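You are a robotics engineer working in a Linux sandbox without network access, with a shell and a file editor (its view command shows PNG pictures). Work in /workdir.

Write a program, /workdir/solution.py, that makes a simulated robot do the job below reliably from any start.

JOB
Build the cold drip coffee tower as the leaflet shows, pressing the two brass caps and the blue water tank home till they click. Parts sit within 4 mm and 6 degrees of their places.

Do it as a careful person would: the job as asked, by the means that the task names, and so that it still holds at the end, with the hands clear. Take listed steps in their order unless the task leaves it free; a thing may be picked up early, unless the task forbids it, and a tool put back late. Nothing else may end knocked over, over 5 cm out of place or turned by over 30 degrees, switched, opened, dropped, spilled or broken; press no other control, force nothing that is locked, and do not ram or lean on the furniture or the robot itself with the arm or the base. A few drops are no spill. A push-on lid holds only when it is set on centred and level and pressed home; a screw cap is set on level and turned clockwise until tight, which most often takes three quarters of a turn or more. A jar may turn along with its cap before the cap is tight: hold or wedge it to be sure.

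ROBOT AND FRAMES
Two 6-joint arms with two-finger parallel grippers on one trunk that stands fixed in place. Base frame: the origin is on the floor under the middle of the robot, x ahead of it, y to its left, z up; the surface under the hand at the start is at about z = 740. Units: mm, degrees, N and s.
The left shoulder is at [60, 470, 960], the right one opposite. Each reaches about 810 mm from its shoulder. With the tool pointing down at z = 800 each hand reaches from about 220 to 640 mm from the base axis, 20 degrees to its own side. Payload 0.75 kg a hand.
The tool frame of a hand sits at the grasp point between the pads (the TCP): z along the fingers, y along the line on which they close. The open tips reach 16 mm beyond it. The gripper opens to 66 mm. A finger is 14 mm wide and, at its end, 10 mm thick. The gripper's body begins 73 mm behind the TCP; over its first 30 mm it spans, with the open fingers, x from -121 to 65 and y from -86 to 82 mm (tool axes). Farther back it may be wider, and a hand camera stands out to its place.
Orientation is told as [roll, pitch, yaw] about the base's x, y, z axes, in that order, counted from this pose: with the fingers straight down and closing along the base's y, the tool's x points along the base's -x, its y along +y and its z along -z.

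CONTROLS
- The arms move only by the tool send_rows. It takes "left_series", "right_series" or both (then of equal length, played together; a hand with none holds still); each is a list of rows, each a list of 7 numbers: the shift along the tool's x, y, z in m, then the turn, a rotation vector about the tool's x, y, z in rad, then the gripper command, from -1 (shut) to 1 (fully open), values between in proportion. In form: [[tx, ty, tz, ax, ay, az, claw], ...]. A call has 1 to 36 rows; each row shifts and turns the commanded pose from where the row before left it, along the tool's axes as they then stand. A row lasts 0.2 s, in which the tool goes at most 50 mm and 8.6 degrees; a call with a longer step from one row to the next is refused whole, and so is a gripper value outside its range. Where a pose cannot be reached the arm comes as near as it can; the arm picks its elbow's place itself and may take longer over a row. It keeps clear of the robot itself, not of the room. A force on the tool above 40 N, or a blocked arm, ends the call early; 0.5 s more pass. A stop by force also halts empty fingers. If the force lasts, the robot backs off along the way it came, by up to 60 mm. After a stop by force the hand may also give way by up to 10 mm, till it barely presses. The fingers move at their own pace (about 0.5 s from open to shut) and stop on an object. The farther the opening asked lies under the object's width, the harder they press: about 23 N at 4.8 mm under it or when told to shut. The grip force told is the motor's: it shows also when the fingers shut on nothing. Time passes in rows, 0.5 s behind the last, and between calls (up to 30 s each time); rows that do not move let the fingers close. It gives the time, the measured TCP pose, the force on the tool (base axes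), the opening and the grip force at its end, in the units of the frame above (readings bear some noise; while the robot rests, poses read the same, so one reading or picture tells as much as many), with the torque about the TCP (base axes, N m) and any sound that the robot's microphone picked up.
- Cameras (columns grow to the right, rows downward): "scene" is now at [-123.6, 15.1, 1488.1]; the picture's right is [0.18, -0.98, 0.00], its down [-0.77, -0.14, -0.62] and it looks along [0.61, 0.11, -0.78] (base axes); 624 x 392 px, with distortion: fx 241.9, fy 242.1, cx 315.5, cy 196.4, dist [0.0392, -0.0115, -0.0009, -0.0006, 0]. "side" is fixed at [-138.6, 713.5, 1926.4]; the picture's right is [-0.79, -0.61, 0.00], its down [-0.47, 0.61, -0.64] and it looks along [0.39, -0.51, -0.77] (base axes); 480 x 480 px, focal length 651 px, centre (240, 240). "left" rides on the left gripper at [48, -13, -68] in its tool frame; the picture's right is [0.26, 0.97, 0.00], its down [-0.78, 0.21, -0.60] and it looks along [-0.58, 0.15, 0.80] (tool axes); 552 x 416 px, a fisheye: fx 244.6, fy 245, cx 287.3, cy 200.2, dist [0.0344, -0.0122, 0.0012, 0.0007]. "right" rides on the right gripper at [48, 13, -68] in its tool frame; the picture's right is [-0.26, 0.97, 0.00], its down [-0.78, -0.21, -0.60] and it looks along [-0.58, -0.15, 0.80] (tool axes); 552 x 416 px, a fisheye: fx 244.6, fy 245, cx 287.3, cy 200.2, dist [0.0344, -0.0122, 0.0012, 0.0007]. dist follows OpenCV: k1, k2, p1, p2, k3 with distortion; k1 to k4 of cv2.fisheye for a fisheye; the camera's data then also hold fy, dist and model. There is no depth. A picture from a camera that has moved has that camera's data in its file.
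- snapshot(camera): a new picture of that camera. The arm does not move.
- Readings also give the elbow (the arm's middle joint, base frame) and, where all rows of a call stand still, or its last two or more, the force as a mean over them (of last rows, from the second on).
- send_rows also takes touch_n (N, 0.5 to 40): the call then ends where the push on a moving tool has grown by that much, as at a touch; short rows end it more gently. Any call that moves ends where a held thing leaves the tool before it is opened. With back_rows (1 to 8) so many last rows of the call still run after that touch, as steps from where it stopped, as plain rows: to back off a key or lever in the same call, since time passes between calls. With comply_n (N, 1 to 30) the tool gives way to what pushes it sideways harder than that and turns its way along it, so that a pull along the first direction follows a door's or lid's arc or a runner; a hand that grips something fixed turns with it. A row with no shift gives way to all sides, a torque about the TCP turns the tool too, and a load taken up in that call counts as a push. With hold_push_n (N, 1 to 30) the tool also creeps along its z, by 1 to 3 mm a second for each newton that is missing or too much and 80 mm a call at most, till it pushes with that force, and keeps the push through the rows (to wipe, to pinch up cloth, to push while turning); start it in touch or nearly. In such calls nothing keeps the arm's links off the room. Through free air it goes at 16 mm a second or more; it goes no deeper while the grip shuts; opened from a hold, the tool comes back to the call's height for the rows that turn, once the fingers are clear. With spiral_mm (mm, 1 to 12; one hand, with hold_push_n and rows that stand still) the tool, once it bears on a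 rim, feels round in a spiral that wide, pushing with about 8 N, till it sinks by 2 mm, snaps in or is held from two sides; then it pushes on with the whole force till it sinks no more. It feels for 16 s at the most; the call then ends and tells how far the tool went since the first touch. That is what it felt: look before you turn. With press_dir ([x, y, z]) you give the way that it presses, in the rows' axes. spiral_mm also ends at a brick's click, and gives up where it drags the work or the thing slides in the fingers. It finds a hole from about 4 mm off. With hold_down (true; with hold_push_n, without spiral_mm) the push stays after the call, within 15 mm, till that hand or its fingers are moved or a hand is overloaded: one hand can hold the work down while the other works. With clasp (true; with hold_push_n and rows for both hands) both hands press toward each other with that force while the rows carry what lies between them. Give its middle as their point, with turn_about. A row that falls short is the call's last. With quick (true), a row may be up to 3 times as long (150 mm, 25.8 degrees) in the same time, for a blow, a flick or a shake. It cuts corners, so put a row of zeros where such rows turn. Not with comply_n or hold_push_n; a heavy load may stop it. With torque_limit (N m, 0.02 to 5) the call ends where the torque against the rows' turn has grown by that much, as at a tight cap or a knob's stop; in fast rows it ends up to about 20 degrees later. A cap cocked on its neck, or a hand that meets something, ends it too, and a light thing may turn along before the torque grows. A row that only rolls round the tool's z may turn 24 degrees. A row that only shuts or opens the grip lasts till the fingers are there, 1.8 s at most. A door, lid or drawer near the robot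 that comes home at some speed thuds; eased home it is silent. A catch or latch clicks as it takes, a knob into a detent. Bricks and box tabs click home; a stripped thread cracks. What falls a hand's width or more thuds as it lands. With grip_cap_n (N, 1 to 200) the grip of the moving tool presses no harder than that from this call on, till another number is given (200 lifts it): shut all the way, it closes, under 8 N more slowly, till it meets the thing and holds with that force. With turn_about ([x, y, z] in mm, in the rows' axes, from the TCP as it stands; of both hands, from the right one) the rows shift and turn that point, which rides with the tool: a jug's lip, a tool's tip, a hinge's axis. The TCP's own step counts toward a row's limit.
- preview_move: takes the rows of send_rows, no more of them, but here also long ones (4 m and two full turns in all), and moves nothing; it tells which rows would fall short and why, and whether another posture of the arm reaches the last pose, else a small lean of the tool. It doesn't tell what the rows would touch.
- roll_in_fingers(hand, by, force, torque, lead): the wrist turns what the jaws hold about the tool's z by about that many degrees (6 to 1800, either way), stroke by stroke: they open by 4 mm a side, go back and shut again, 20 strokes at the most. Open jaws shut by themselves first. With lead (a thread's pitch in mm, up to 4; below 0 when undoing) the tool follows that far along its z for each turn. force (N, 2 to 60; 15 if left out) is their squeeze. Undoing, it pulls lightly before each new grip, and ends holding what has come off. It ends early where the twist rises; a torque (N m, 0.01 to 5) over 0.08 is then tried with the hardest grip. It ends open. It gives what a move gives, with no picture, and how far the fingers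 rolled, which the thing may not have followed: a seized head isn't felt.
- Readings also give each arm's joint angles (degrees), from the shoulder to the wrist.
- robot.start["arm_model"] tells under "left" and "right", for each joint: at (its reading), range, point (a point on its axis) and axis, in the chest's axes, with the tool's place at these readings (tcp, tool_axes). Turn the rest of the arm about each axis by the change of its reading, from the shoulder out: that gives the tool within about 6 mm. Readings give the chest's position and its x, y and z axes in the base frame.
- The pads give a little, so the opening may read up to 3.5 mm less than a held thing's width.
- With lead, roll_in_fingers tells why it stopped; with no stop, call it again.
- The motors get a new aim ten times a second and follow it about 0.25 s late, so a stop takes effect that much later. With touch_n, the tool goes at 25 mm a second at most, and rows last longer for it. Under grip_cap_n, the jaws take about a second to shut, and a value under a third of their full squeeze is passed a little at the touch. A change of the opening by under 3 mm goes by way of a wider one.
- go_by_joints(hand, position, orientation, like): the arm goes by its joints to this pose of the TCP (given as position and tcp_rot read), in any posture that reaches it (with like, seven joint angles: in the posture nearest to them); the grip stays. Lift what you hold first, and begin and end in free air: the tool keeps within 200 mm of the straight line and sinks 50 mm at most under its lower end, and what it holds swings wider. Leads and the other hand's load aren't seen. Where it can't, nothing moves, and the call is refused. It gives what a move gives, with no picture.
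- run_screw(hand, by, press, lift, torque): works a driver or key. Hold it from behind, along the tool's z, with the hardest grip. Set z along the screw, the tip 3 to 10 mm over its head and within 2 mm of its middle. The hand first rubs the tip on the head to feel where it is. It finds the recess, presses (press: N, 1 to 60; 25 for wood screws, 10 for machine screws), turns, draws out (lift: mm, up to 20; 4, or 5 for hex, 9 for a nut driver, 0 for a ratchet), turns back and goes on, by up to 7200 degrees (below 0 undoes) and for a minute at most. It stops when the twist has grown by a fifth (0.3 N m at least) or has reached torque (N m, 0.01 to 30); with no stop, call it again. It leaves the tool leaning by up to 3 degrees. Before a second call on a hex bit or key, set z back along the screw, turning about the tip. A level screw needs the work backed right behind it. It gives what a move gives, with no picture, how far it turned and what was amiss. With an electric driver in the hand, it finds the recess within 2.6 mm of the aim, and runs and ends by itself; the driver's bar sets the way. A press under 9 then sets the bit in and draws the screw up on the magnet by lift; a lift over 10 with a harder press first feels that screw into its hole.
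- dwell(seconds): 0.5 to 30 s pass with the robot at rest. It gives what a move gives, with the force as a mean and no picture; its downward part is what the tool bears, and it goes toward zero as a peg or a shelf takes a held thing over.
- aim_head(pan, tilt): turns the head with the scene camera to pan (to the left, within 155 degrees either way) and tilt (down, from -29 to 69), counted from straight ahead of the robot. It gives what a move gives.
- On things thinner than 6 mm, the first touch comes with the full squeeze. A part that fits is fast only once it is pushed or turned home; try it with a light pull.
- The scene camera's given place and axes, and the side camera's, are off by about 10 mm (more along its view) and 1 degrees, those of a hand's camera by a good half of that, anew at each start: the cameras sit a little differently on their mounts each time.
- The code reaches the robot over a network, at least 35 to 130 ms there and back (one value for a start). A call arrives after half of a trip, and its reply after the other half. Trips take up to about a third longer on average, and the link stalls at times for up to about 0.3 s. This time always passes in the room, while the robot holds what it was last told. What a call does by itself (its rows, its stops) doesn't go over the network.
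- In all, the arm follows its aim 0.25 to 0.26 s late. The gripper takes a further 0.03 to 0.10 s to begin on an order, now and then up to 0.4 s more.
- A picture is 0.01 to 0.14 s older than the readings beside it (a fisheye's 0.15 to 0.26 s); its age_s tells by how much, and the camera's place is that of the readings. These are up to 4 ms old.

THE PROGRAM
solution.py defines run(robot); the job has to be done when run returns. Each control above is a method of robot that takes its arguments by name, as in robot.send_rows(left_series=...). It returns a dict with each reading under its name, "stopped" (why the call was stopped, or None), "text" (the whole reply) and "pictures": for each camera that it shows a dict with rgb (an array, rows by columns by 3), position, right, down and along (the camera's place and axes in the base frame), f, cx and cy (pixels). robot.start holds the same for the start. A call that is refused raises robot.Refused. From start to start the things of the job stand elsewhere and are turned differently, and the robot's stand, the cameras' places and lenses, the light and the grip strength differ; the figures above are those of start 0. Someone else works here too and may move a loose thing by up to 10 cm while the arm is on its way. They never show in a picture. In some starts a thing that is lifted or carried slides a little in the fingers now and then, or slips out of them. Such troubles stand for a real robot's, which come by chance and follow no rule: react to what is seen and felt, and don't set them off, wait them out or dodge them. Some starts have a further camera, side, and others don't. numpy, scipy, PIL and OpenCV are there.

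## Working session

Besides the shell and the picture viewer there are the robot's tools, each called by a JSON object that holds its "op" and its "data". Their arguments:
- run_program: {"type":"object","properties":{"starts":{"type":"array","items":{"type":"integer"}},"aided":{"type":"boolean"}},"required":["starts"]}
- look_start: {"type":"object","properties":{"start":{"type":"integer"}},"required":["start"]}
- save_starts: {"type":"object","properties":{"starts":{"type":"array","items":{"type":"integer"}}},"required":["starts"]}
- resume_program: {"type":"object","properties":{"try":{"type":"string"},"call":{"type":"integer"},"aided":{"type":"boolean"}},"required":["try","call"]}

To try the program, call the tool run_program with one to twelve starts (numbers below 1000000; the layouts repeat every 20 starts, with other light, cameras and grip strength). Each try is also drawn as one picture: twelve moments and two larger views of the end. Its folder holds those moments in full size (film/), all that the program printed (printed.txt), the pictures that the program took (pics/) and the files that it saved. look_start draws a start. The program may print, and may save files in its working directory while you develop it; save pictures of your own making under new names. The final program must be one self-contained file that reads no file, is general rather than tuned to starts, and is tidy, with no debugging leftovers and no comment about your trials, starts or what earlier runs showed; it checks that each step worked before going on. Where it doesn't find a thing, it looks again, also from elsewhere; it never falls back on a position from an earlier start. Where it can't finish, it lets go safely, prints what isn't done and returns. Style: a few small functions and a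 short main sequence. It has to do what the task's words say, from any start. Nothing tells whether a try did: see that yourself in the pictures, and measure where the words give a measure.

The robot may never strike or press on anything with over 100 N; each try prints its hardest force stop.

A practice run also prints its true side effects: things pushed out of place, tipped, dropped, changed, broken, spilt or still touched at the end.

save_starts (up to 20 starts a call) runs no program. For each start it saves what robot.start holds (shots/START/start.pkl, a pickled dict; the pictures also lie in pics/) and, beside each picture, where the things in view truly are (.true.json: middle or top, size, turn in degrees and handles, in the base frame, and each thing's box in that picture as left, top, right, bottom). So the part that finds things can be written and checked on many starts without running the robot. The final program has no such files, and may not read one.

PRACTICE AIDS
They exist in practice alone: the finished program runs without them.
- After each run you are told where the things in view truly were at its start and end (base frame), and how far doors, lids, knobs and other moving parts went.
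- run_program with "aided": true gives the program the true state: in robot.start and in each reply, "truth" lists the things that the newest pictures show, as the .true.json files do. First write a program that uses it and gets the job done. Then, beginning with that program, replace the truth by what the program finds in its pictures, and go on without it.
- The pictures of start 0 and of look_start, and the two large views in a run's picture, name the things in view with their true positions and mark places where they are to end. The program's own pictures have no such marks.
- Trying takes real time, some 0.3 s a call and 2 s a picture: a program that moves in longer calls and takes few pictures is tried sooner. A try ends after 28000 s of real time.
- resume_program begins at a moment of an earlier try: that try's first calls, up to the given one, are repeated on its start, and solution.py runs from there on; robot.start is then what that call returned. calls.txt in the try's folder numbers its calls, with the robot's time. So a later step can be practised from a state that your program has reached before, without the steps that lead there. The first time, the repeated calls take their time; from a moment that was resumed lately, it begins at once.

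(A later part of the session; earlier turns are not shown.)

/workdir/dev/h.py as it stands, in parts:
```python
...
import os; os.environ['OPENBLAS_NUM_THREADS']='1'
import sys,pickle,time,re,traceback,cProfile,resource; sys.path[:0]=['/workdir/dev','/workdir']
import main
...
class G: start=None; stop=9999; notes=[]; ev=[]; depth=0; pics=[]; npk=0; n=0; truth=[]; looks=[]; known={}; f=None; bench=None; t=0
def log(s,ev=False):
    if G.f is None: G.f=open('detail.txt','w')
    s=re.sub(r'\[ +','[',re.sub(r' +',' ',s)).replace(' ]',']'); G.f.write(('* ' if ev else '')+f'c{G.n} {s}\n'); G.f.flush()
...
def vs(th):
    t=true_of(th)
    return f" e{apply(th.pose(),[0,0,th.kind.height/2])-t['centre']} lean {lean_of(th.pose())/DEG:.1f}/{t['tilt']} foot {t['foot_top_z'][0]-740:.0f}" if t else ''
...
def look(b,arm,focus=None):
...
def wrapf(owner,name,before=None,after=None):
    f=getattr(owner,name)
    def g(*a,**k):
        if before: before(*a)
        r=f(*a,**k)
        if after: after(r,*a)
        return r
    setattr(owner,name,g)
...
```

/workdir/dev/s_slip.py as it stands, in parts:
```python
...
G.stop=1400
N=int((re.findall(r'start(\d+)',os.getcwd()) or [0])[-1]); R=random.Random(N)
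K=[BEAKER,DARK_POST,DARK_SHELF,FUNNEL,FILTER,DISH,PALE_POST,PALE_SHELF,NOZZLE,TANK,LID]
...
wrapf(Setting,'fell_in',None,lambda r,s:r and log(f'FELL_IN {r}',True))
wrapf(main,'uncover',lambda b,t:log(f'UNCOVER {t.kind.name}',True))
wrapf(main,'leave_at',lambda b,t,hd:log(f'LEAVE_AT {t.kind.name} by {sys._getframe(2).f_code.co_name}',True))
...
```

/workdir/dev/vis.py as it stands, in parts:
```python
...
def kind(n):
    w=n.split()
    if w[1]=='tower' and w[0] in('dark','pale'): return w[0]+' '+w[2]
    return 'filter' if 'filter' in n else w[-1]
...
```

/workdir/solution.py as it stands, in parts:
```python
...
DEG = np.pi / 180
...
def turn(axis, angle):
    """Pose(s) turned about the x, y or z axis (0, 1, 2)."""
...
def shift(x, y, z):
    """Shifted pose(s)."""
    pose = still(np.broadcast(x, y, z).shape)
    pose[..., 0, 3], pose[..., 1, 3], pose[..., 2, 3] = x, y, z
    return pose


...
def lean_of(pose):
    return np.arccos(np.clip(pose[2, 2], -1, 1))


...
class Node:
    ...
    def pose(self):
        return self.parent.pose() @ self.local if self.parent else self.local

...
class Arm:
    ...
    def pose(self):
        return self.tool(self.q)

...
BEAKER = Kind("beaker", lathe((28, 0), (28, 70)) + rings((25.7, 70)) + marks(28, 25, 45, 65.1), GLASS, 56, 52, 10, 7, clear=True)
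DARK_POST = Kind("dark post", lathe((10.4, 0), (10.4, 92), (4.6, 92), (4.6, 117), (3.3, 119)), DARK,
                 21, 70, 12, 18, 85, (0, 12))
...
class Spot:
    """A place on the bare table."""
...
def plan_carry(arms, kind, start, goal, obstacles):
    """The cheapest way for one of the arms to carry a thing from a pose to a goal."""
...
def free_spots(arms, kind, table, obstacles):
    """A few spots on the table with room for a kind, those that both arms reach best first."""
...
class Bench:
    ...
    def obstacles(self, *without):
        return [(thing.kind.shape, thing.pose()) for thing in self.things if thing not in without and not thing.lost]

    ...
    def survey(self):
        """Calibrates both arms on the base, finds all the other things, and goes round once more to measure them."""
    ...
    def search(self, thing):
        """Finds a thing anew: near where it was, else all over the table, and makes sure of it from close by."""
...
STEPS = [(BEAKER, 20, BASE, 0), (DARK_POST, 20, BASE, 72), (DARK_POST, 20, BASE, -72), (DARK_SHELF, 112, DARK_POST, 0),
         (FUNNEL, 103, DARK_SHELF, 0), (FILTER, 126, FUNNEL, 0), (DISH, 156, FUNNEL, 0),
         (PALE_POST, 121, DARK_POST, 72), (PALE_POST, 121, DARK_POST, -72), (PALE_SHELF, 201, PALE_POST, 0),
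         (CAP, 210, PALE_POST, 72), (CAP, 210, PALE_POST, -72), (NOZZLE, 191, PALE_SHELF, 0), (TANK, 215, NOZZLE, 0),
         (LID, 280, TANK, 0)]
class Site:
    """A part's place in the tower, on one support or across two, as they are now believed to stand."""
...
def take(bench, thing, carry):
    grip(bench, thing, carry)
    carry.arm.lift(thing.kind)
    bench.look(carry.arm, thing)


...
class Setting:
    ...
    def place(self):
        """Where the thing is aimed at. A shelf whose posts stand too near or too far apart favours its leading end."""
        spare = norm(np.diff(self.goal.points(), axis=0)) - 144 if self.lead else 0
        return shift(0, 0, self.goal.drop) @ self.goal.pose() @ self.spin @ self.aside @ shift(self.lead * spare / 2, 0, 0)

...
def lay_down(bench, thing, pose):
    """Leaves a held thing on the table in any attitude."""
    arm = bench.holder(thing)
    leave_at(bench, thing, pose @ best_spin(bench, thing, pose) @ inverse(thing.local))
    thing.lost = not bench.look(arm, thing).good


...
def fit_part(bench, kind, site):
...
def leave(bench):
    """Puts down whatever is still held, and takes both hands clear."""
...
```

View /workdir/v/a.png

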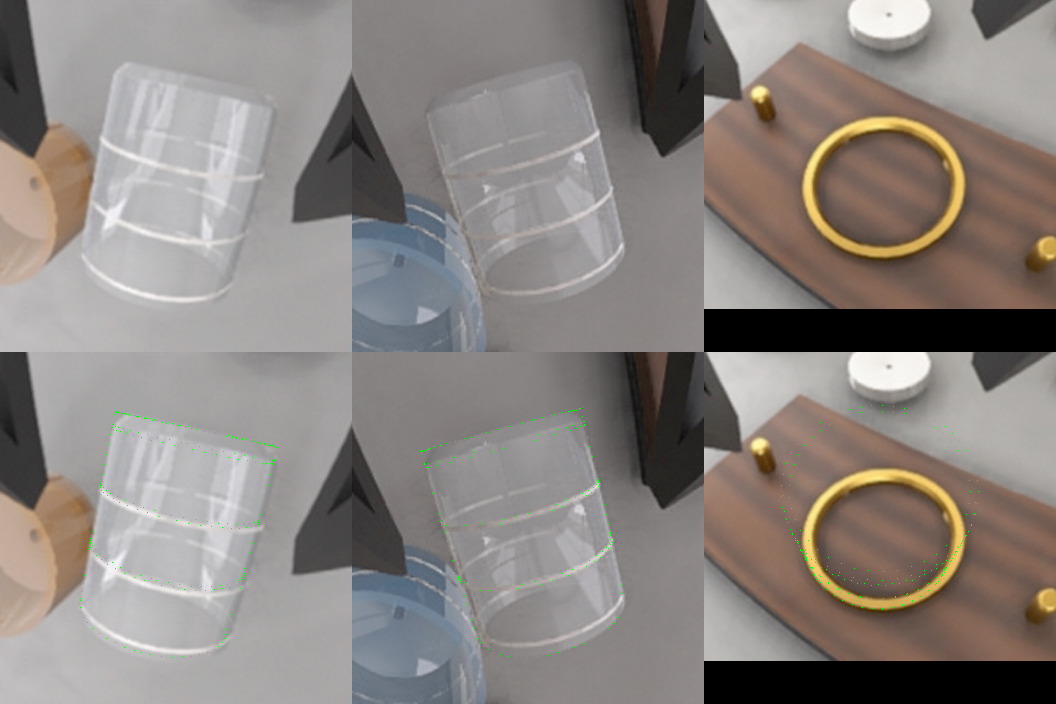

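```bash
cd /workdir/dev; export OPENBLAS_NUM_THREADS=1; python3 ri.py 055_start480; grep -h "take beaker" ../runs/055_start480/detail.txt | cut -c1-110; cat > x_lay.py <<'E'
"hook: lays the beaker and a dark post on their sides, forgets them, and builds the first steps"
import sys,os,re,random; sys.path[:0]=['/workdir/dev','/workdir']
import h
from h import *
G.stop=700
N=int((re.findall(r'start(\d+)',os.getcwd()) or [0])[-1]); R=random.Random(N)
def topple(b,t):
    k=t.kind; radius,low,_,high=k.barrel; lying=shift(0,0,radius)@turn(1,np.pi/2)@shift(0,0,-k.pinch)
    for attempt in range(2):
        spots=[Spot(s.place@turn(2,y*DEG)@lying) for s in free_spots(b.arms,k,b.table,b.obstacles(t))[:3] for y in range(0,360,45)]; R.shuffle(spots)
        for s in spots:
            c=plan_carry(b.arms,replace(k,tilt=80),t.pose(),s,b.obstacles(t))
            if c.cost<14:
                main.take(b,t,c); main.lay_down(b,t,s.pose()); log(f'TOPPLED {k.name} {s.pose()[:3,3]} axis {s.pose()[:3,2]}',True); t.lost=True; return
        log(f'no topple {k.name}',True); return
def job(robot):
    b=Bench(robot); b.survey()
    try:
        topple(b,[t for t in b.things if t.kind is BEAKER][0]); main.fit_part(b,BEAKER,Site(b,*STEPS[0]))
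        log('RESULT beaker'+vs([t for t in b.things if t.kind is BEAKER][0]),True)
        posts=[t for t in b.things if t.kind is DARK_POST]; topple(b,posts[0]); 
        if posts[0].lost: b.search(posts[0])
        for s in STEPS[1:3]: main.fit_part(b,DARK_POST,Site(b,*s))
        b.look(b.arms[0]); log('RESULT posts'+''.join(vs(t) for t in posts),True)
    except Trouble as e: log(f'PRINT Not done {e}',True)
    main.leave(b)
wrapf(Bench,'search',None,lambda r,b,t:log(f'axis {t.pose()[:3,2]}',lean_of(t.pose())>.5))
wrapf(main,'uncover',lambda b,t:log(f'UNCOVER {t.kind.name}',True))
def run(robot): h.run(robot,job)
E
cp x_lay.py ../solution.py
```

```text
480 axis [-0.6 -0.8] edges [50. 39.] track [51. 43.] fill [6867, 6941]
480 axis [-0.6 -0.8] edges [50. 39.] track [51. 42.] fill [6892, 6956]
c92 take beaker right cost 0.0 at [320.7 -180.2 740.2] lean 0 hand tilt 14/14
c115 take beaker right cost 0.0 at [427.6 -56.7 759.6] lean 5 hand tilt 19/14
c128 take beaker right cost 0.0 at [428.9 -53.7 755.5] lean 18 hand tilt 29/11
c161 take beaker right cost 1.6 at [258.3 -255.3 767.9] lean 86 hand tilt 36/50
c197 take beaker right cost 0.0 at [434.8 -57.7 758.9] lean 5 hand tilt 12/14
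```

{"op": "run_program", "data": {"starts": [504,505,506,507,508,509], "aided": true}}

```text
start 504: the program ran to its end; ended at 643 s after 297 calls; force stops 0; side effects: none; picture: runs/057_start504/film.png
truly, at the start (base frame, mm): coffee tower base middle [452.0, -145.0, 759.0], turned -23.0 degrees; dark tower post middle [622.0, 316.0, 811.0], turned -92.0 degrees; pale tower post middle [619.0, 200.0, 802.0], turned -92.0 degrees; dark tower post middle [620.0, 258.0, 811.0], turned -92.0 degrees; pale tower post middle [617.0, 142.0, 802.0], turned -92.0 degrees; dark tower shelf middle [498.0, -365.0, 758.0], turned -97.0 degrees; pale tower shelf middle [588.0, -376.0, 758.0], turned -97.0 degrees; small glass beaker middle [355.0, 316.0, 775.0], turned -78.0 degrees; amber coffee funnel middle [440.0, 262.0, 770.0], turned -170.0 degrees; steel filter disc middle [483.0, 65.0, 754.0], turned 10.0 degrees; white drip dish middle [634.0, -43.0, 748.0], turned 25.0 degrees; brass drip nozzle middle [305.0, -307.0, 757.0], turned -115.0 degrees; wooden tank lid middle [420.0, 159.0, 753.0], turned -180.0 degrees; brass post cap middle [307.0, -372.0, 750.0], turned 45.0 degrees; brass post cap middle [333.0, -13.0, 750.0], turned -130.0 degrees; blue water tank middle [284.0, -468.0, 768.0], turned 107.0 degrees
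truly, at the end (base frame, mm): coffee tower base middle [452.0, -145.0, 759.0], turned -23.0 degrees; dark tower post middle [518.0, -173.0, 819.0], turned -28.0 degrees; pale tower post middle [619.0, 200.0, 802.0], turned -92.0 degrees; dark tower post middle [386.0, -116.0, 819.0], turned -115.0 degrees; pale tower post middle [617.0, 142.0, 802.0], turned -92.0 degrees; dark tower shelf middle [498.0, -365.0, 758.0], turned -97.0 degrees; pale tower shelf middle [588.0, -376.0, 758.0], turned -97.0 degrees; small glass beaker middle [452.0, -146.0, 795.0], turned 169.0 degrees; amber coffee funnel middle [440.0, 262.0, 770.0], turned -170.0 degrees; steel filter disc middle [483.0, 65.0, 754.0], turned 10.0 degrees; white drip dish middle [634.0, -43.0, 748.0], turned 25.0 degrees; brass drip nozzle middle [305.0, -307.0, 757.0], turned -115.0 degrees; wooden tank lid middle [420.0, 159.0, 753.0], turned -180.0 degrees; brass post cap middle [307.0, -372.0, 750.0], turned 45.0 degrees; brass post cap middle [333.0, -13.0, 750.0], turned -130.0 degrees; blue water tank middle [284.0, -468.0, 768.0], turned 107.0 degrees

start 505: the program ran to its end; ended at 535 s after 241 calls; force stops 0; side effects: none; picture: runs/057_start505/film.png
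truly, at the start (base frame, mm): coffee tower base middle [481.0, -160.0, 759.0], turned 177.0 degrees; dark tower post middle [692.0, 314.0, 811.0], turned -119.0 degrees; pale tower post middle [636.0, 212.0, 802.0], turned -119.0 degrees; dark tower post middle [664.0, 263.0, 811.0], turned -119.0 degrees; pale tower post middle [608.0, 161.0, 802.0], turned -119.0 degrees; dark tower shelf middle [496.0, -399.0, 758.0], turned -79.0 degrees; pale tower shelf middle [585.0, -381.0, 758.0], turned -79.0 degrees; small glass beaker middle [642.0, 23.0, 775.0], turned -4.0 degrees; amber coffee funnel middle [384.0, 60.0, 770.0], turned 152.0 degrees; steel filter disc middle [401.0, 212.0, 754.0], turned -42.0 degrees; white drip dish middle [488.0, 75.0, 748.0], turned 22.0 degrees; brass drip nozzle middle [307.0, -277.0, 757.0], turned -122.0 degrees; wooden tank lid middle [464.0, 298.0, 753.0], turned 67.0 degrees; brass post cap middle [318.0, -137.0, 750.0], turned 56.0 degrees; brass post cap middle [412.0, -13.0, 750.0], turned 51.0 degrees; blue water tank middle [349.0, -477.0, 776.0], turned 12.0 degrees
truly, at the end (base frame, mm): coffee tower base middle [481.0, -160.0, 759.0], turned 177.0 degrees; dark tower post middle [409.0, -156.0, 819.0], turned -174.0 degrees; pale tower post middle [636.0, 212.0, 802.0], turned -119.0 degrees; dark tower post middle [553.0, -163.0, 819.0], turned 21.0 degrees; pale tower post middle [608.0, 161.0, 802.0], turned -119.0 degrees; dark tower shelf middle [496.0, -399.0, 758.0], turned -79.0 degrees; pale tower shelf middle [585.0, -381.0, 758.0], turned -79.0 degrees; small glass beaker middle [481.0, -160.0, 795.0], turned -61.0 degrees; amber coffee funnel middle [384.0, 60.0, 770.0], turned 152.0 degrees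; steel filter disc middle [401.0, 212.0, 754.0], turned -42.0 degrees; white drip dish middle [488.0, 75.0, 748.0], turned 22.0 degrees; brass drip nozzle middle [307.0, -277.0, 757.0], turned -122.0 degrees; wooden tank lid middle [464.0, 298.0, 753.0], turned 67.0 degrees; brass post cap middle [318.0, -137.0, 750.0], turned 56.0 degrees; brass post cap middle [412.0, -13.0, 750.0], turned 51.0 degrees; blue water tank middle [349.0, -477.0, 776.0], turned 12.0 degrees

start 506: the program ran to its end; ended at 573 s after 285 calls; force stops 0; side effects: none; picture: runs/057_start506/film.png
truly, at the start (base frame, mm): coffee tower base middle [428.0, -21.0, 759.0], turned -85.0 degrees; dark tower post middle [483.0, 314.0, 811.0], turned -89.0 degrees; pale tower post middle [485.0, 198.0, 802.0], turned -89.0 degrees; dark tower post middle [484.0, 256.0, 811.0], turned -89.0 degrees; pale tower post middle [486.0, 140.0, 802.0], turned -89.0 degrees; dark tower shelf middle [489.0, -367.0, 758.0], turned -96.0 degrees; pale tower shelf middle [578.0, -375.0, 758.0], turned -96.0 degrees; small glass beaker middle [579.0, 43.0, 775.0], turned 31.0 degrees; amber coffee funnel middle [386.0, 157.0, 770.0], turned 57.0 degrees; steel filter disc middle [335.0, 409.0, 754.0], turned 61.0 degrees; white drip dish middle [636.0, 233.0, 748.0], turned 168.0 degrees; brass drip nozzle middle [304.0, -86.0, 757.0], turned 102.0 degrees; wooden tank lid middle [468.0, 443.0, 753.0], turned -12.0 degrees; brass post cap middle [323.0, 79.0, 750.0], turned -162.0 degrees; brass post cap middle [401.0, -430.0, 750.0], turned -22.0 degrees; blue water tank middle [284.0, -369.0, 768.0], turned -33.0 degrees
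truly, at the end (base frame, mm): coffee tower base middle [428.0, -21.0, 759.0], turned -85.0 degrees; dark tower post middle [422.0, 50.0, 819.0], turned -116.0 degrees; pale tower post middle [485.0, 199.0, 802.0], turned -89.0 degrees; dark tower post middle [434.0, -93.0, 819.0], turned -110.0 degrees; pale tower post middle [486.0, 141.0, 802.0], turned -89.0 degrees; dark tower shelf middle [489.0, -367.0, 758.0], turned -96.0 degrees; pale tower shelf middle [578.0, -375.0, 758.0], turned -96.0 degrees; small glass beaker middle [429.0, -20.0, 795.0], turned -4.0 degrees; amber coffee funnel middle [386.0, 157.0, 770.0], turned 57.0 degrees; steel filter disc middle [335.0, 409.0, 754.0], turned 61.0 degrees; white drip dish middle [636.0, 233.0, 748.0], turned 168.0 degrees; brass drip nozzle middle [304.0, -86.0, 757.0], turned 102.0 degrees; wooden tank lid middle [468.0, 443.0, 753.0], turned -12.0 degrees; brass post cap middle [323.0, 79.0, 750.0], turned -162.0 degrees; brass post cap middle [401.0, -430.0, 750.0], turned -22.0 degrees; blue water tank middle [284.0, -369.0, 768.0], turned -33.0 degrees

start 507: the program ran to its end; ended at 990 s after 436 calls; force stops 0; side effects: none; picture: runs/057_start507/film.png
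truly, at the start (base frame, mm): coffee tower base middle [457.0, -102.0, 759.0], turned -162.0 degrees; dark tower post middle [485.0, 223.0, 811.0], turned -125.0 degrees; pale tower post middle [419.0, 128.0, 802.0], turned -125.0 degrees; dark tower post middle [452.0, 176.0, 811.0], turned -125.0 degrees; pale tower post middle [386.0, 80.0, 802.0], turned -125.0 degrees; dark tower shelf middle [496.0, -371.0, 758.0], turned -92.0 degrees; pale tower shelf middle [586.0, -374.0, 758.0], turned -92.0 degrees; small glass beaker middle [598.0, 172.0, 775.0], turned -78.0 degrees; amber coffee funnel middle [296.0, -33.0, 770.0], turned 93.0 degrees; steel filter disc middle [578.0, 359.0, 754.0], turned 108.0 degrees; white drip dish middle [638.0, 61.0, 748.0], turned -53.0 degrees; brass drip nozzle middle [302.0, -421.0, 757.0], turned -179.0 degrees; wooden tank lid middle [410.0, 324.0, 753.0], turned 91.0 degrees; brass post cap middle [427.0, 11.0, 750.0], turned 162.0 degrees; brass post cap middle [558.0, 55.0, 750.0], turned 35.0 degrees; blue water tank middle [391.0, -484.0, 776.0], turned 73.0 degrees
truly, at the end (base frame, mm): coffee tower base middle [457.0, -102.0, 759.0], turned -162.0 degrees; dark tower post middle [520.0, -60.0, 819.0], turned -58.0 degrees; pale tower post middle [419.0, 128.0, 802.0], turned -124.0 degrees; dark tower post middle [526.0, -80.0, 819.0], turned -83.0 degrees; pale tower post middle [386.0, 80.0, 802.0], turned -124.0 degrees; dark tower shelf middle [496.0, -371.0, 758.0], turned -92.0 degrees; pale tower shelf middle [586.0, -374.0, 758.0], turned -92.0 degrees; small glass beaker middle [458.0, -103.0, 795.0], turned -32.0 degrees; amber coffee funnel middle [296.0, -33.0, 770.0], turned 93.0 degrees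; steel filter disc middle [578.0, 359.0, 754.0], turned 108.0 degrees; white drip dish middle [638.0, 61.0, 748.0], turned -53.0 degrees; brass drip nozzle middle [302.0, -421.0, 757.0], turned -179.0 degrees; wooden tank lid middle [410.0, 324.0, 753.0], turned 91.0 degrees; brass post cap middle [427.0, 11.0, 750.0], turned 162.0 degrees; brass post cap middle [558.0, 55.0, 750.0], turned 35.0 degrees; blue water tank middle [391.0, -484.0, 776.0], turned 73.0 degrees

start 508: the program ran to its end; ended at 536 s after 260 calls; force stops 0; side effects: none; picture: runs/057_start508/film.png
truly, at the start (base frame, mm): coffee tower base middle [420.0, -103.0, 759.0], turned 82.0 degrees; dark tower post middle [616.0, 314.0, 811.0], turned -74.0 degrees; pale tower post middle [648.0, 202.0, 802.0], turned -74.0 degrees; dark tower post middle [632.0, 258.0, 811.0], turned -74.0 degrees; pale tower post middle [663.0, 146.0, 802.0], turned -74.0 degrees; dark tower shelf middle [485.0, -367.0, 758.0], turned -96.0 degrees; pale tower shelf middle [575.0, -376.0, 758.0], turned -96.0 degrees; small glass beaker middle [365.0, 147.0, 775.0], turned 152.0 degrees; amber coffee funnel middle [397.0, 331.0, 770.0], turned 145.0 degrees; steel filter disc middle [377.0, 55.0, 754.0], turned 123.0 degrees; white drip dish middle [465.0, 206.0, 748.0], turned -13.0 degrees; brass drip nozzle middle [309.0, -119.0, 757.0], turned 59.0 degrees; wooden tank lid middle [561.0, 46.0, 753.0], turned 178.0 degrees; brass post cap middle [341.0, -488.0, 750.0], turned -37.0 degrees; brass post cap middle [564.0, -28.0, 750.0], turned 150.0 degrees; blue water tank middle [291.0, -296.0, 776.0], turned -40.0 degrees
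truly, at the end (base frame, mm): coffee tower base middle [420.0, -103.0, 759.0], turned 82.0 degrees; dark tower post middle [410.0, -174.0, 819.0], turned -175.0 degrees; pale tower post middle [648.0, 202.0, 802.0], turned -74.0 degrees; dark tower post middle [431.0, -32.0, 819.0], turned -101.0 degrees; pale tower post middle [663.0, 146.0, 802.0], turned -74.0 degrees; dark tower shelf middle [485.0, -367.0, 758.0], turned -96.0 degrees; pale tower shelf middle [575.0, -376.0, 758.0], turned -96.0 degrees; small glass beaker middle [421.0, -104.0, 795.0], turned 76.0 degrees; amber coffee funnel middle [397.0, 331.0, 770.0], turned 145.0 degrees; steel filter disc middle [387.0, 58.0, 754.0], turned 123.0 degrees; white drip dish middle [465.0, 206.0, 748.0], turned -13.0 degrees; brass drip nozzle middle [309.0, -119.0, 757.0], turned 59.0 degrees; wooden tank lid middle [561.0, 46.0, 753.0], turned 178.0 degrees; brass post cap middle [341.0, -488.0, 750.0], turned -37.0 degrees; brass post cap middle [564.0, -28.0, 750.0], turned 150.0 degrees; blue water tank middle [291.0, -296.0, 776.0], turned -40.0 degrees

start 509: the program ran to its end; ended at 884 s after 318 calls; force stops 0; side effects: none; picture: runs/057_start509/film.png
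truly, at the start (base frame, mm): coffee tower base middle [473.0, -77.0, 759.0], turned -179.0 degrees; dark tower post middle [384.0, 205.0, 811.0], turned -89.0 degrees; pale tower post middle [387.0, 89.0, 802.0], turned -89.0 degrees; dark tower post middle [386.0, 147.0, 811.0], turned -89.0 degrees; pale tower post middle [389.0, 31.0, 802.0], turned -89.0 degrees; dark tower shelf middle [457.0, -480.0, 758.0], turned -97.0 degrees; pale tower shelf middle [546.0, -490.0, 758.0], turned -97.0 degrees; small glass beaker middle [283.0, 196.0, 775.0], turned 116.0 degrees; amber coffee funnel middle [306.0, 54.0, 770.0], turned -128.0 degrees; steel filter disc middle [437.0, 328.0, 754.0], turned -37.0 degrees; white drip dish middle [616.0, 188.0, 748.0], turned -97.0 degrees; brass drip nozzle middle [533.0, -222.0, 757.0], turned 171.0 degrees; wooden tank lid middle [264.0, -69.0, 753.0], turned 73.0 degrees; brass post cap middle [295.0, -181.0, 750.0], turned 147.0 degrees; brass post cap middle [402.0, -335.0, 750.0], turned 92.0 degrees; blue water tank middle [428.0, -264.0, 776.0], turned -16.0 degrees
truly, at the end (base frame, mm): coffee tower base middle [473.0, -77.0, 759.0], turned -179.0 degrees; dark tower post middle [347.0, 178.0, 751.0], turned 172.0 degrees; pale tower post middle [388.0, 88.0, 802.0], turned -89.0 degrees; dark tower post middle [545.0, -76.0, 819.0], turned -40.0 degrees; pale tower post middle [389.0, 30.0, 802.0], turned -89.0 degrees; dark tower shelf middle [457.0, -480.0, 758.0], turned -97.0 degrees; pale tower shelf middle [546.0, -490.0, 758.0], turned -97.0 degrees; small glass beaker middle [473.0, -76.0, 795.0], turned -176.0 degrees; amber coffee funnel middle [305.0, 53.0, 770.0], turned -128.0 degrees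; steel filter disc middle [437.0, 328.0, 754.0], turned -37.0 degrees; white drip dish middle [616.0, 188.0, 748.0], turned -97.0 degrees; brass drip nozzle middle [533.0, -222.0, 757.0], turned 171.0 degrees; wooden tank lid middle [264.0, -69.0, 753.0], turned 73.0 degrees; brass post cap middle [295.0, -181.0, 750.0], turned 147.0 degrees; brass post cap middle [402.0, -335.0, 750.0], turned 92.0 degrees; blue water tank middle [428.0, -264.0, 776.0], turned -16.0 degrees
```

```bash
cd /workdir; cp good_056.py solution.py; for r in runs/057*; do echo == $r; grep '^\*' $r/detail.txt | grep -v " L[0-9]\|END\|found filter" | cut -c3-130; done
```

```text
== runs/057_start504
c83 found tank e[-3.4 0. 1.1] lean 89.5/90 foot -12
c83 axis [-0.9 -0.3 0.]
c105 TOPPLED beaker [315. 53. 768.] axis [0. 1. 0.]
c112 found beaker e[-1.3 2. 2.2] lean 86.4/90 foot -12
c112 axis [-0. 1. 0.1]
c143 RESULT beaker e[-0.8 1.3 -0.] lean 0.0/0 foot 20
c166 TOPPLED dark post [325.5 10.5 750.4] axis [0.7 0.7 0.]
c174 found dark post e[-1.5 0.8 -0.4] lean 90.3/90 foot -2
c174 axis [0.7 0.7 -0.]
c216 MOVED dark post [368. 53. 751.] -> [307. 95. 751.] tilt 90
c216 PRINT dark post: it is not where it was
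c234 found dark post e[-0.1 -1.3 -0.5] lean 90.2/90 foot -2
c234 axis [1. -0.3 -0.]
c295 RESULT posts e[-1.2 -0.6 0.6] lean 0.0/0 foot 20 e[-1.2 0.6 1.] lean 0.1/0 foot 20
== runs/057_start505
c85 found cap e[1.4 1.6 0.] lean 0.0/0 foot 0
c106 TOPPLED beaker [315. -52. 768.] axis [0. 1. 0.]
c114 found beaker e[1.6 2.4 2.] lean 91.7/90 foot -6
c114 axis [0. 1. -0.]
c145 RESULT beaker e[1.1 1.8 -0.] lean 0.0/0 foot 20
c165 TOPPLED dark post [245. 0. 750.4] axis [1. 0. 0.]
c173 found dark post e[1. 2.6 -0.5] lean 89.9/90 foot -2
c173 axis [1. -0. 0.]
c239 RESULT posts e[1.4 1.2 0.6] lean 0.1/0 foot 20 e[1.3 1.3 0.5] lean 0.0/0 foot 20
== runs/057_start506
c81 found tank e[-2. 3.1 1.5] lean 88.1/90 foot -12
c81 axis [-0.5 -0.8 0.]
c103 TOPPLED beaker [622. -0. 768.] axis [-1. 0. 0.]
c111 found beaker e[-1.2 5. 0.4] lean 90.6/90 foot -10
c111 axis [1. -0. -0.]
c168 RESULT beaker e[-4.2 2.4 -0.] lean 0.0/180 foot 20
c191 TOPPLED dark post [634.5 25.5 750.4] axis [-0.7 0.7 0.]
c199 found dark post e[-3.4 5.8 -0.6] lean 90.0/90 foot -2
c199 axis [-0.7 0.7 0.]
c283 RESULT posts e[-3.4 3.8 0.6] lean 0.1/0 foot 20 e[-3.6 5.1 0.7] lean 0.2/0 foot 20
== runs/057_start507
c82 SURVEY base [1.7 5.9 -0.] errors [3 3 3 4 3 3 3 7 3 1 2 2 4 306 3]
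c102 TOPPLED beaker [315. 217. 768.] axis [-0. -1. 0.]
c110 found beaker e[-1.7 1. 1.2] lean 89.6/90 foot -6
c110 axis [0. -1. 0.]
c157 RESULT beaker e[0.8 6.4 -0.] lean 0.0/0 foot 20
c182 TOPPLED dark post [385. 165. 750.4] axis [-1. 0. 0.]
c185 MOVED dark post [326. 161. 750.] -> [326. 162. 771.] tilt 90
c185 MOVED dark post [326. 162. 771.] -> [326. 161. 750.] tilt 90
c188 MOVED dark post [326. 161. 750.] -> [326. 162. 771.] tilt 90
c188 MOVED dark post [326. 162. 771.] -> [326. 161. 750.] tilt 90
c191 MOVED dark post [326. 161. 750.] -> [326. 162. 771.] tilt 90
c191 MOVED dark post [326. 162. 771.] -> [326. 161. 750.] tilt 90
c191 found dark post e[0. 2.8 1.6] lean 92.2/90 foot -2
c191 axis [-1. -0. -0.]
c197 MOVED dark post [326. 161. 750.] -> [326. 162. 771.] tilt 90
c197 MOVED dark post [326. 162. 771.] -> [326. 161. 750.] tilt 90
c197 PRINT dark post: it is not where it was
c201 MOVED dark post [326. 161. 750.] -> [326. 162. 771.] tilt 90
c201 MOVED dark post [326. 162. 771.] -> [326. 161. 750.] tilt 90
c203 MOVED dark post [326. 161. 750.] -> [326. 162. 771.] tilt 90
c203 MOVED dark post [326. 162. 771.] -> [326. 161. 750.] tilt 90
c206 MOVED dark post [326. 161. 750.] -> [326. 162. 771.] tilt 90
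c206 MOVED dark post [326. 162. 771.] -> [326. 161. 750.] tilt 90
c209 MOVED dark post [326. 161. 750.] -> [326. 162. 771.] tilt 90
c209 MOVED dark post [326. 162. 771.] -> [326. 161. 750.] tilt 90
c211 MOVED dark post [326. 161. 750.] -> [326. 162. 771.] tilt 90
c211 MOVED dark post [326. 162. 771.] -> [326. 161. 750.] tilt 90
c214 MOVED dark post [326. 161. 750.] -> [326. 162. 771.] tilt 90
c214 MOVED dark post [326. 162. 771.] -> [326. 161. 750.] tilt 90
c214 found dark post e[24.5 -4.4 -4.5] lean 97.4/90 foot 19
c214 axis [1. -0.2 -0.1]
c219 MOVED dark post [326. 161. 750.] -> [326. 162. 771.] tilt 90
c219 MOVED dark post [326. 162. 771.] -> [326. 161. 750.] tilt 90
c221 MOVED dark post [326. 161. 750.] -> [326. 162. 771.] tilt 90
c221 MOVED dark post [326. 162. 771.] -> [326. 161. 750.] tilt 90
c259 MOVED dark post [526. -80. 819.] -> [520. -60. 819.] tilt 0
c259 MOVED dark post [520. -60. 819.] -> [526. -80. 819.] tilt 0
c265 MOVED dark post [526. -80. 819.] -> [520. -60. 819.] tilt 0
c265 MOVED dark post [520. -60. 819.] -> [526. -80. 819.] tilt 0
c265 PRINT dark post: it is not where it was
c270 MOVED dark post [526. -80. 819.] -> [520. -60. 819.] tilt 0
c270 MOVED dark post [520. -60. 819.] -> [526. -80. 819.] tilt 0
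c272 MOVED dark post [526. -80. 819.] -> [520. -60. 819.] tilt 0
c272 MOVED dark post [520. -60. 819.] -> [526. -80. 819.] tilt 0
c275 MOVED dark post [526. -80. 819.] -> [520. -60. 819.] tilt 0
c275 MOVED dark post [520. -60. 819.] -> [526. -80. 819.] tilt 0
c278 MOVED dark post [526. -80. 819.] -> [520. -60. 819.] tilt 0
c278 MOVED dark post [520. -60. 819.] -> [526. -80. 819.] tilt 0
c281 MOVED dark post [526. -80. 819.] -> [520. -60. 819.] tilt 0
c281 MOVED dark post [520. -60. 819.] -> [526. -80. 819.] tilt 0
c285 MOVED dark post [526. -80. 819.] -> [520. -60. 819.] tilt 0
c285 MOVED dark post [520. -60. 819.] -> [526. -80. 819.] tilt 0
c289 MOVED dark post [526. -80. 819.] -> [520. -60. 819.] tilt 0
c289 MOVED dark post [520. -60. 819.] -> [526. -80. 819.] tilt 0
c291 MOVED dark post [526. -80. 819.] -> [520. -60. 819.] tilt 0
c291 MOVED dark post [520. -60. 819.] -> [526. -80. 819.] tilt 0
c293 MOVED dark post [526. -80. 819.] -> [520. -60. 819.] tilt 0
c293 MOVED dark post [520. -60. 819.] -> [526. -80. 819.] tilt 0
c295 MOVED dark post [526. -80. 819.] -> [520. -60. 819.] tilt 0
c295 MOVED dark post [520. -60. 819.] -> [526. -80. 819.] tilt 0
c297 MOVED dark post [526. -80. 819.] -> [520. -60. 819.] tilt 0
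c297 MOVED dark post [520. -60. 819.] -> [526. -80. 819.] tilt 0
c299 MOVED dark post [526. -80. 819.] -> [520. -60. 819.] tilt 0
c299 MOVED dark post [520. -60. 819.] -> [526. -80. 819.] tilt 0
c301 MOVED dark post [526. -80. 819.] -> [520. -60. 819.] tilt 0
c301 MOVED dark post [520. -60. 819.] -> [526. -80. 819.] tilt 0
c303 MOVED dark post [526. -80. 819.] -> [520. -60. 819.] tilt 0
c303 MOVED dark post [520. -60. 819.] -> [526. -80. 819.] tilt 0
c306 MOVED dark post [526. -80. 819.] -> [520. -60. 819.] tilt 0
c306 MOVED dark post [520. -60. 819.] -> [526. -80. 819.] tilt 0
c308 MOVED dark post [526. -80. 819.] -> [520. -60. 819.] tilt 0
c308 MOVED dark post [520. -60. 819.] -> [526. -80. 819.] tilt 0
c310 MOVED dark post [526. -80. 819.] -> [520. -60. 819.] tilt 0
c310 MOVED dark post [520. -60. 819.] -> [526. -80. 819.] tilt 0
c312 MOVED dark post [526. -80. 819.] -> [520. -60. 819.] tilt 0
c312 MOVED dark post [520. -60. 819.] -> [526. -80. 819.] tilt 0
c314 MOVED dark post [526. -80. 819.] -> [520. -60. 819.] tilt 0
c314 MOVED dark post [520. -60. 819.] -> [526. -80. 819.] tilt 0
c316 MOVED dark post [526. -80. 819.] -> [520. -60. 819.] tilt 0
c316 MOVED dark post [520. -60. 819.] -> [526. -80. 819.] tilt 0
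c318 MOVED dark post [526. -80. 819.] -> [520. -60. 819.] tilt 0
c318 MOVED dark post [520. -60. 819.] -> [526. -80. 819.] tilt 0
c320 MOVED dark post [526. -80. 819.] -> [520. -60. 819.] tilt 0
c320 MOVED dark post [520. -60. 819.] -> [526. -80. 819.] tilt 0
c322 MOVED dark post [526. -80. 819.] -> [520. -60. 819.] tilt 0
c322 MOVED dark post [520. -60. 819.] -> [526. -80. 819.] tilt 0
c324 MOVED dark post [526. -80. 819.] -> [520. -60. 819.] tilt 0
c324 MOVED dark post [520. -60. 819.] -> [526. -80. 819.] tilt 0
c327 MOVED dark post [526. -80. 819.] -> [520. -60. 819.] tilt 0
c327 MOVED dark post [520. -60. 819.] -> [526. -80. 819.] tilt 0
c329 MOVED dark post [526. -80. 819.] -> [520. -60. 819.] tilt 0
c329 MOVED dark post [520. -60. 819.] -> [526. -80. 819.] tilt 0
c331 MOVED dark post [526. -80. 819.] -> [520. -60. 819.] tilt 0
c331 MOVED dark post [520. -60. 819.] -> [526. -80. 819.] tilt 0
c333 MOVED dark post [526. -80. 819.] -> [520. -60. 819.] tilt 0
c333 MOVED dark post [520. -60. 819.] -> [526. -80. 819.] tilt 0
c335 MOVED dark post [526. -80. 819.] -> [520. -60. 819.] tilt 0
c335 MOVED dark post [520. -60. 819.] -> [526. -80. 819.] tilt 0
c337 MOVED dark post [526. -80. 819.] -> [520. -60. 819.] tilt 0
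c337 MOVED dark post [520. -60. 819.] -> [526. -80. 819.] tilt 0
c339 MOVED dark post [526. -80. 819.] -> [520. -60. 819.] tilt 0
c339 MOVED dark post [520. -60. 819.] -> [526. -80. 819.] tilt 0
c341 MOVED dark post [526. -80. 819.] -> [520. -60. 819.] tilt 0
c341 MOVED dark post [520. -60. 819.] -> [526. -80. 819.] tilt 0
c343 MOVED dark post [526. -80. 819.] -> [520. -60. 819.] tilt 0
c343 MOVED dark post [520. -60. 819.] -> [526. -80. 819.] tilt 0
c346 MOVED dark post [526. -80. 819.] -> [520. -60. 819.] tilt 0
c346 MOVED dark post [520. -60. 819.] -> [526. -80. 819.] tilt 0
c348 MOVED dark post [526. -80. 819.] -> [520. -60. 819.] tilt 0
c348 MOVED dark post [520. -60. 819.] -> [526. -80. 819.] tilt 0
c350 MOVED dark post [526. -80. 819.] -> [520. -60. 819.] tilt 0
c350 MOVED dark post [520. -60. 819.] -> [526. -80. 819.] tilt 0
c352 MOVED dark post [526. -80. 819.] -> [520. -60. 819.] tilt 0
c352 MOVED dark post [520. -60. 819.] -> [526. -80. 819.] tilt 0
c354 MOVED dark post [526. -80. 819.] -> [520. -60. 819.] tilt 0
c354 MOVED dark post [520. -60. 819.] -> [526. -80. 819.] tilt 0
c356 MOVED dark post [526. -80. 819.] -> [520. -60. 819.] tilt 0
c356 MOVED dark post [520. -60. 819.] -> [526. -80. 819.] tilt 0
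c358 MOVED dark post [526. -80. 819.] -> [520. -60. 819.] tilt 0
c358 MOVED dark post [520. -60. 819.] -> [526. -80. 819.] tilt 0
c360 MOVED dark post [526. -80. 819.] -> [520. -60. 819.] tilt 0
c360 MOVED dark post [520. -60. 819.] -> [526. -80. 819.] tilt 0
c362 MOVED dark post [526. -80. 819.] -> [520. -60. 819.] tilt 0
c362 MOVED dark post [520. -60. 819.] -> [526. -80. 819.] tilt 0
c365 MOVED dark post [526. -80. 819.] -> [520. -60. 819.] tilt 0
c365 MOVED dark post [520. -60. 819.] -> [526. -80. 819.] tilt 0
c367 MOVED dark post [526. -80. 819.] -> [520. -60. 819.] tilt 0
c367 MOVED dark post [520. -60. 819.] -> [526. -80. 819.] tilt 0
c369 MOVED dark post [526. -80. 819.] -> [520. -60. 819.] tilt 0
c369 MOVED dark post [520. -60. 819.] -> [526. -80. 819.] tilt 0
c371 MOVED dark post [526. -80. 819.] -> [520. -60. 819.] tilt 0
c371 MOVED dark post [520. -60. 819.] -> [526. -80. 819.] tilt 0
c373 MOVED dark post [526. -80. 819.] -> [520. -60. 819.] tilt 0
c373 MOVED dark post [520. -60. 819.] -> [526. -80. 819.] tilt 0
c375 MOVED dark post [526. -80. 819.] -> [520. -60. 819.] tilt 0
c375 MOVED dark post [520. -60. 819.] -> [526. -80. 819.] tilt 0
c377 MOVED dark post [526. -80. 819.] -> [520. -60. 819.] tilt 0
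c377 MOVED dark post [520. -60. 819.] -> [526. -80. 819.] tilt 0
c379 MOVED dark post [526. -80. 819.] -> [520. -60. 819.] tilt 0
c379 MOVED dark post [520. -60. 819.] -> [526. -80. 819.] tilt 0
c381 MOVED dark post [526. -80. 819.] -> [520. -60. 819.] tilt 0
c381 MOVED dark post [520. -60. 819.] -> [526. -80. 819.] tilt 0
c384 MOVED dark post [526. -80. 819.] -> [520. -60. 819.] tilt 0
c384 MOVED dark post [520. -60. 819.] -> [526. -80. 819.] tilt 0
c386 MOVED dark post [526. -80. 819.] -> [520. -60. 819.] tilt 0
c386 MOVED dark post [520. -60. 819.] -> [526. -80. 819.] tilt 0
c388 MOVED dark post [526. -80. 819.] -> [520. -60. 819.] tilt 0
c388 MOVED dark post [520. -60. 819.] -> [526. -80. 819.] tilt 0
c390 MOVED dark post [526. -80. 819.] -> [520. -60. 819.] tilt 0
c390 MOVED dark post [520. -60. 819.] -> [526. -80. 819.] tilt 0
c392 MOVED dark post [526. -80. 819.] -> [520. -60. 819.] tilt 0
c392 MOVED dark post [520. -60. 819.] -> [526. -80. 819.] tilt 0
c394 MOVED dark post [526. -80. 819.] -> [520. -60. 819.] tilt 0
c394 MOVED dark post [520. -60. 819.] -> [526. -80. 819.] tilt 0
c396 MOVED dark post [526. -80. 819.] -> [520. -60. 819.] tilt 0
c396 MOVED dark post [520. -60. 819.] -> [526. -80. 819.] tilt 0
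c398 MOVED dark post [526. -80. 819.] -> [520. -60. 819.] tilt 0
c398 MOVED dark post [520. -60. 819.] -> [526. -80. 819.] tilt 0
c400 MOVED dark post [526. -80. 819.] -> [520. -60. 819.] tilt 0
c400 MOVED dark post [520. -60. 819.] -> [526. -80. 819.] tilt 0
c403 MOVED dark post [526. -80. 819.] -> [520. -60. 819.] tilt 0
c403 MOVED dark post [520. -60. 819.] -> [526. -80. 819.] tilt 0
c406 MOVED dark post [526. -80. 819.] -> [520. -60. 819.] tilt 0
c406 MOVED dark post [520. -60. 819.] -> [526. -80. 819.] tilt 0
c408 MOVED dark post [526. -80. 819.] -> [520. -60. 819.] tilt 0
c408 MOVED dark post [520. -60. 819.] -> [526. -80. 819.] tilt 0
c410 MOVED dark post [526. -80. 819.] -> [520. -60. 819.] tilt 0
c410 MOVED dark post [520. -60. 819.] -> [526. -80. 819.] tilt 0
c412 MOVED dark post [526. -80. 819.] -> [520. -60. 819.] tilt 0
c412 MOVED dark post [520. -60. 819.] -> [526. -80. 819.] tilt 0
c414 MOVED dark post [526. -80. 819.] -> [520. -60. 819.] tilt 0
c414 MOVED dark post [520. -60. 819.] -> [526. -80. 819.] tilt 0
c416 MOVED dark post [526. -80. 819.] -> [520. -60. 819.] tilt 0
c416 MOVED dark post [520. -60. 819.] -> [526. -80. 819.] tilt 0
c418 MOVED dark post [526. -80. 819.] -> [520. -60. 819.] tilt 0
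c418 MOVED dark post [520. -60. 819.] -> [526. -80. 819.] tilt 0
c420 MOVED dark post [526. -80. 819.] -> [520. -60. 819.] tilt 0
c420 MOVED dark post [520. -60. 819.] -> [526. -80. 819.] tilt 0
c422 MOVED dark post [526. -80. 819.] -> [520. -60. 819.] tilt 0
c422 MOVED dark post [520. -60. 819.] -> [526. -80. 819.] tilt 0
c425 MOVED dark post [526. -80. 819.] -> [520. -60. 819.] tilt 0
c425 MOVED dark post [520. -60. 819.] -> [526. -80. 819.] tilt 0
c427 MOVED dark post [526. -80. 819.] -> [520. -60. 819.] tilt 0
c427 MOVED dark post [520. -60. 819.] -> [526. -80. 819.] tilt 0
c429 MOVED dark post [526. -80. 819.] -> [520. -60. 819.] tilt 0
c429 MOVED dark post [520. -60. 819.] -> [526. -80. 819.] tilt 0
c431 MOVED dark post [526. -80. 819.] -> [520. -60. 819.] tilt 0
c431 MOVED dark post [520. -60. 819.] -> [526. -80. 819.] tilt 0
c433 MOVED dark post [526. -80. 819.] -> [520. -60. 819.] tilt 0
c433 MOVED dark post [520. -60. 819.] -> [526. -80. 819.] tilt 0
c435 MOVED dark post [526. -80. 819.] -> [520. -60. 819.] tilt 0
c435 MOVED dark post [520. -60. 819.] -> [526. -80. 819.] tilt 0
c435 PRINT Not done the dark post is nowhere to be seen
== runs/057_start508
c80 found pale post e[5.2 -6.9 0.] lean 0.0/0 foot 12
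c101 TOPPLED beaker [278.2 98.2 768.] axis [0.7 0.7 0.]
c109 found beaker e[2.1 -1.1 0.1] lean 90.1/90 foot -3
c109 axis [0.7 0.7 -0.]
c140 RESULT beaker e[-0.4 -4. -0.] lean 0.0/0 foot 20
c163 MOVED filter [377. 55. 754.] -> [383. 49. 754.] tilt 0
c163 TOPPLED dark post [409.5 25.5 750.4] axis [-0.7 0.7 0.]
c171 found dark post e[2.1 -4.8 -0.1] lean 90.9/90 foot -3
c171 axis [-0.9 0.3 -0.]
c215 MOVED filter [383. 48. 754.] -> [387. 58. 754.] tilt 0
c258 RESULT posts e[-1.1 -5.3 0.5] lean 0.0/0 foot 20 e[0.1 -5.2 0.8] lean 0.1/0 foot 20
== runs/057_start509
c94 TOPPLED beaker [495. 8. 768.] axis [0. 1. 0.]
c102 found beaker e[-1.3 4.7 1.] lean 88.3/90 foot -10
c102 axis [0. 1. 0.]
c150 RESULT beaker e[0.6 4.4 -0.] lean 0.0/0 foot 20
c169 TEXT heard: thud
c171 TOPPLED dark post [300. 80. 750.4] axis [0. 1. 0.]
c180 found dark post e[-4. 4.3 -0.3] lean 89.7/90 foot 0
c180 axis [-0. 1. 0.]
c186 PRINT dark post: it is not where it was
c204 found dark post e[-3.2 4.2 -0.5] lean 89.9/90 foot -4
c204 axis [0.1 1. 0.]
c254 UNCOVER dark post
c263 found dark post e[-4.6 4.5 0.1] lean 91.2/90 foot -4
c263 axis [0.1 1. -0.]
c263 UNCOVER dark post
c272 found dark post e[-3.5 4.7 -0.1] lean 89.5/90 foot -4
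c272 axis [0.1 1. 0.]
c272 UNCOVER dark post
c281 found dark post e[-3.8 5.3 -0.4] lean 89.8/90 foot -4
c281 axis [0.1 1. 0.]
c281 UNCOVER dark post
c290 found dark post e[-3.7 4.6 -0.1] lean 89.5/90 foot -4
c290 axis [0.1 1. 0.]
c290 UNCOVER dark post
c299 found dark post e[-3.7 3.7 -0.6] lean 90.0/90 foot -4
c299 axis [0.1 1. 0.]
c299 UNCOVER dark post
c308 found dark post e[-4. 5.1 0.2] lean 89.2/90 foot -4
c308 axis [0.1 1. 0.]
c308 UNCOVER dark post
c317 found dark post e[-3.3 5.2 -0.2] lean 89.6/90 foot -4
c317 axis [0.1 1. 0.]
c317 UNCOVER dark post
c317 PRINT Not done the dark post could not be brought to its place
```

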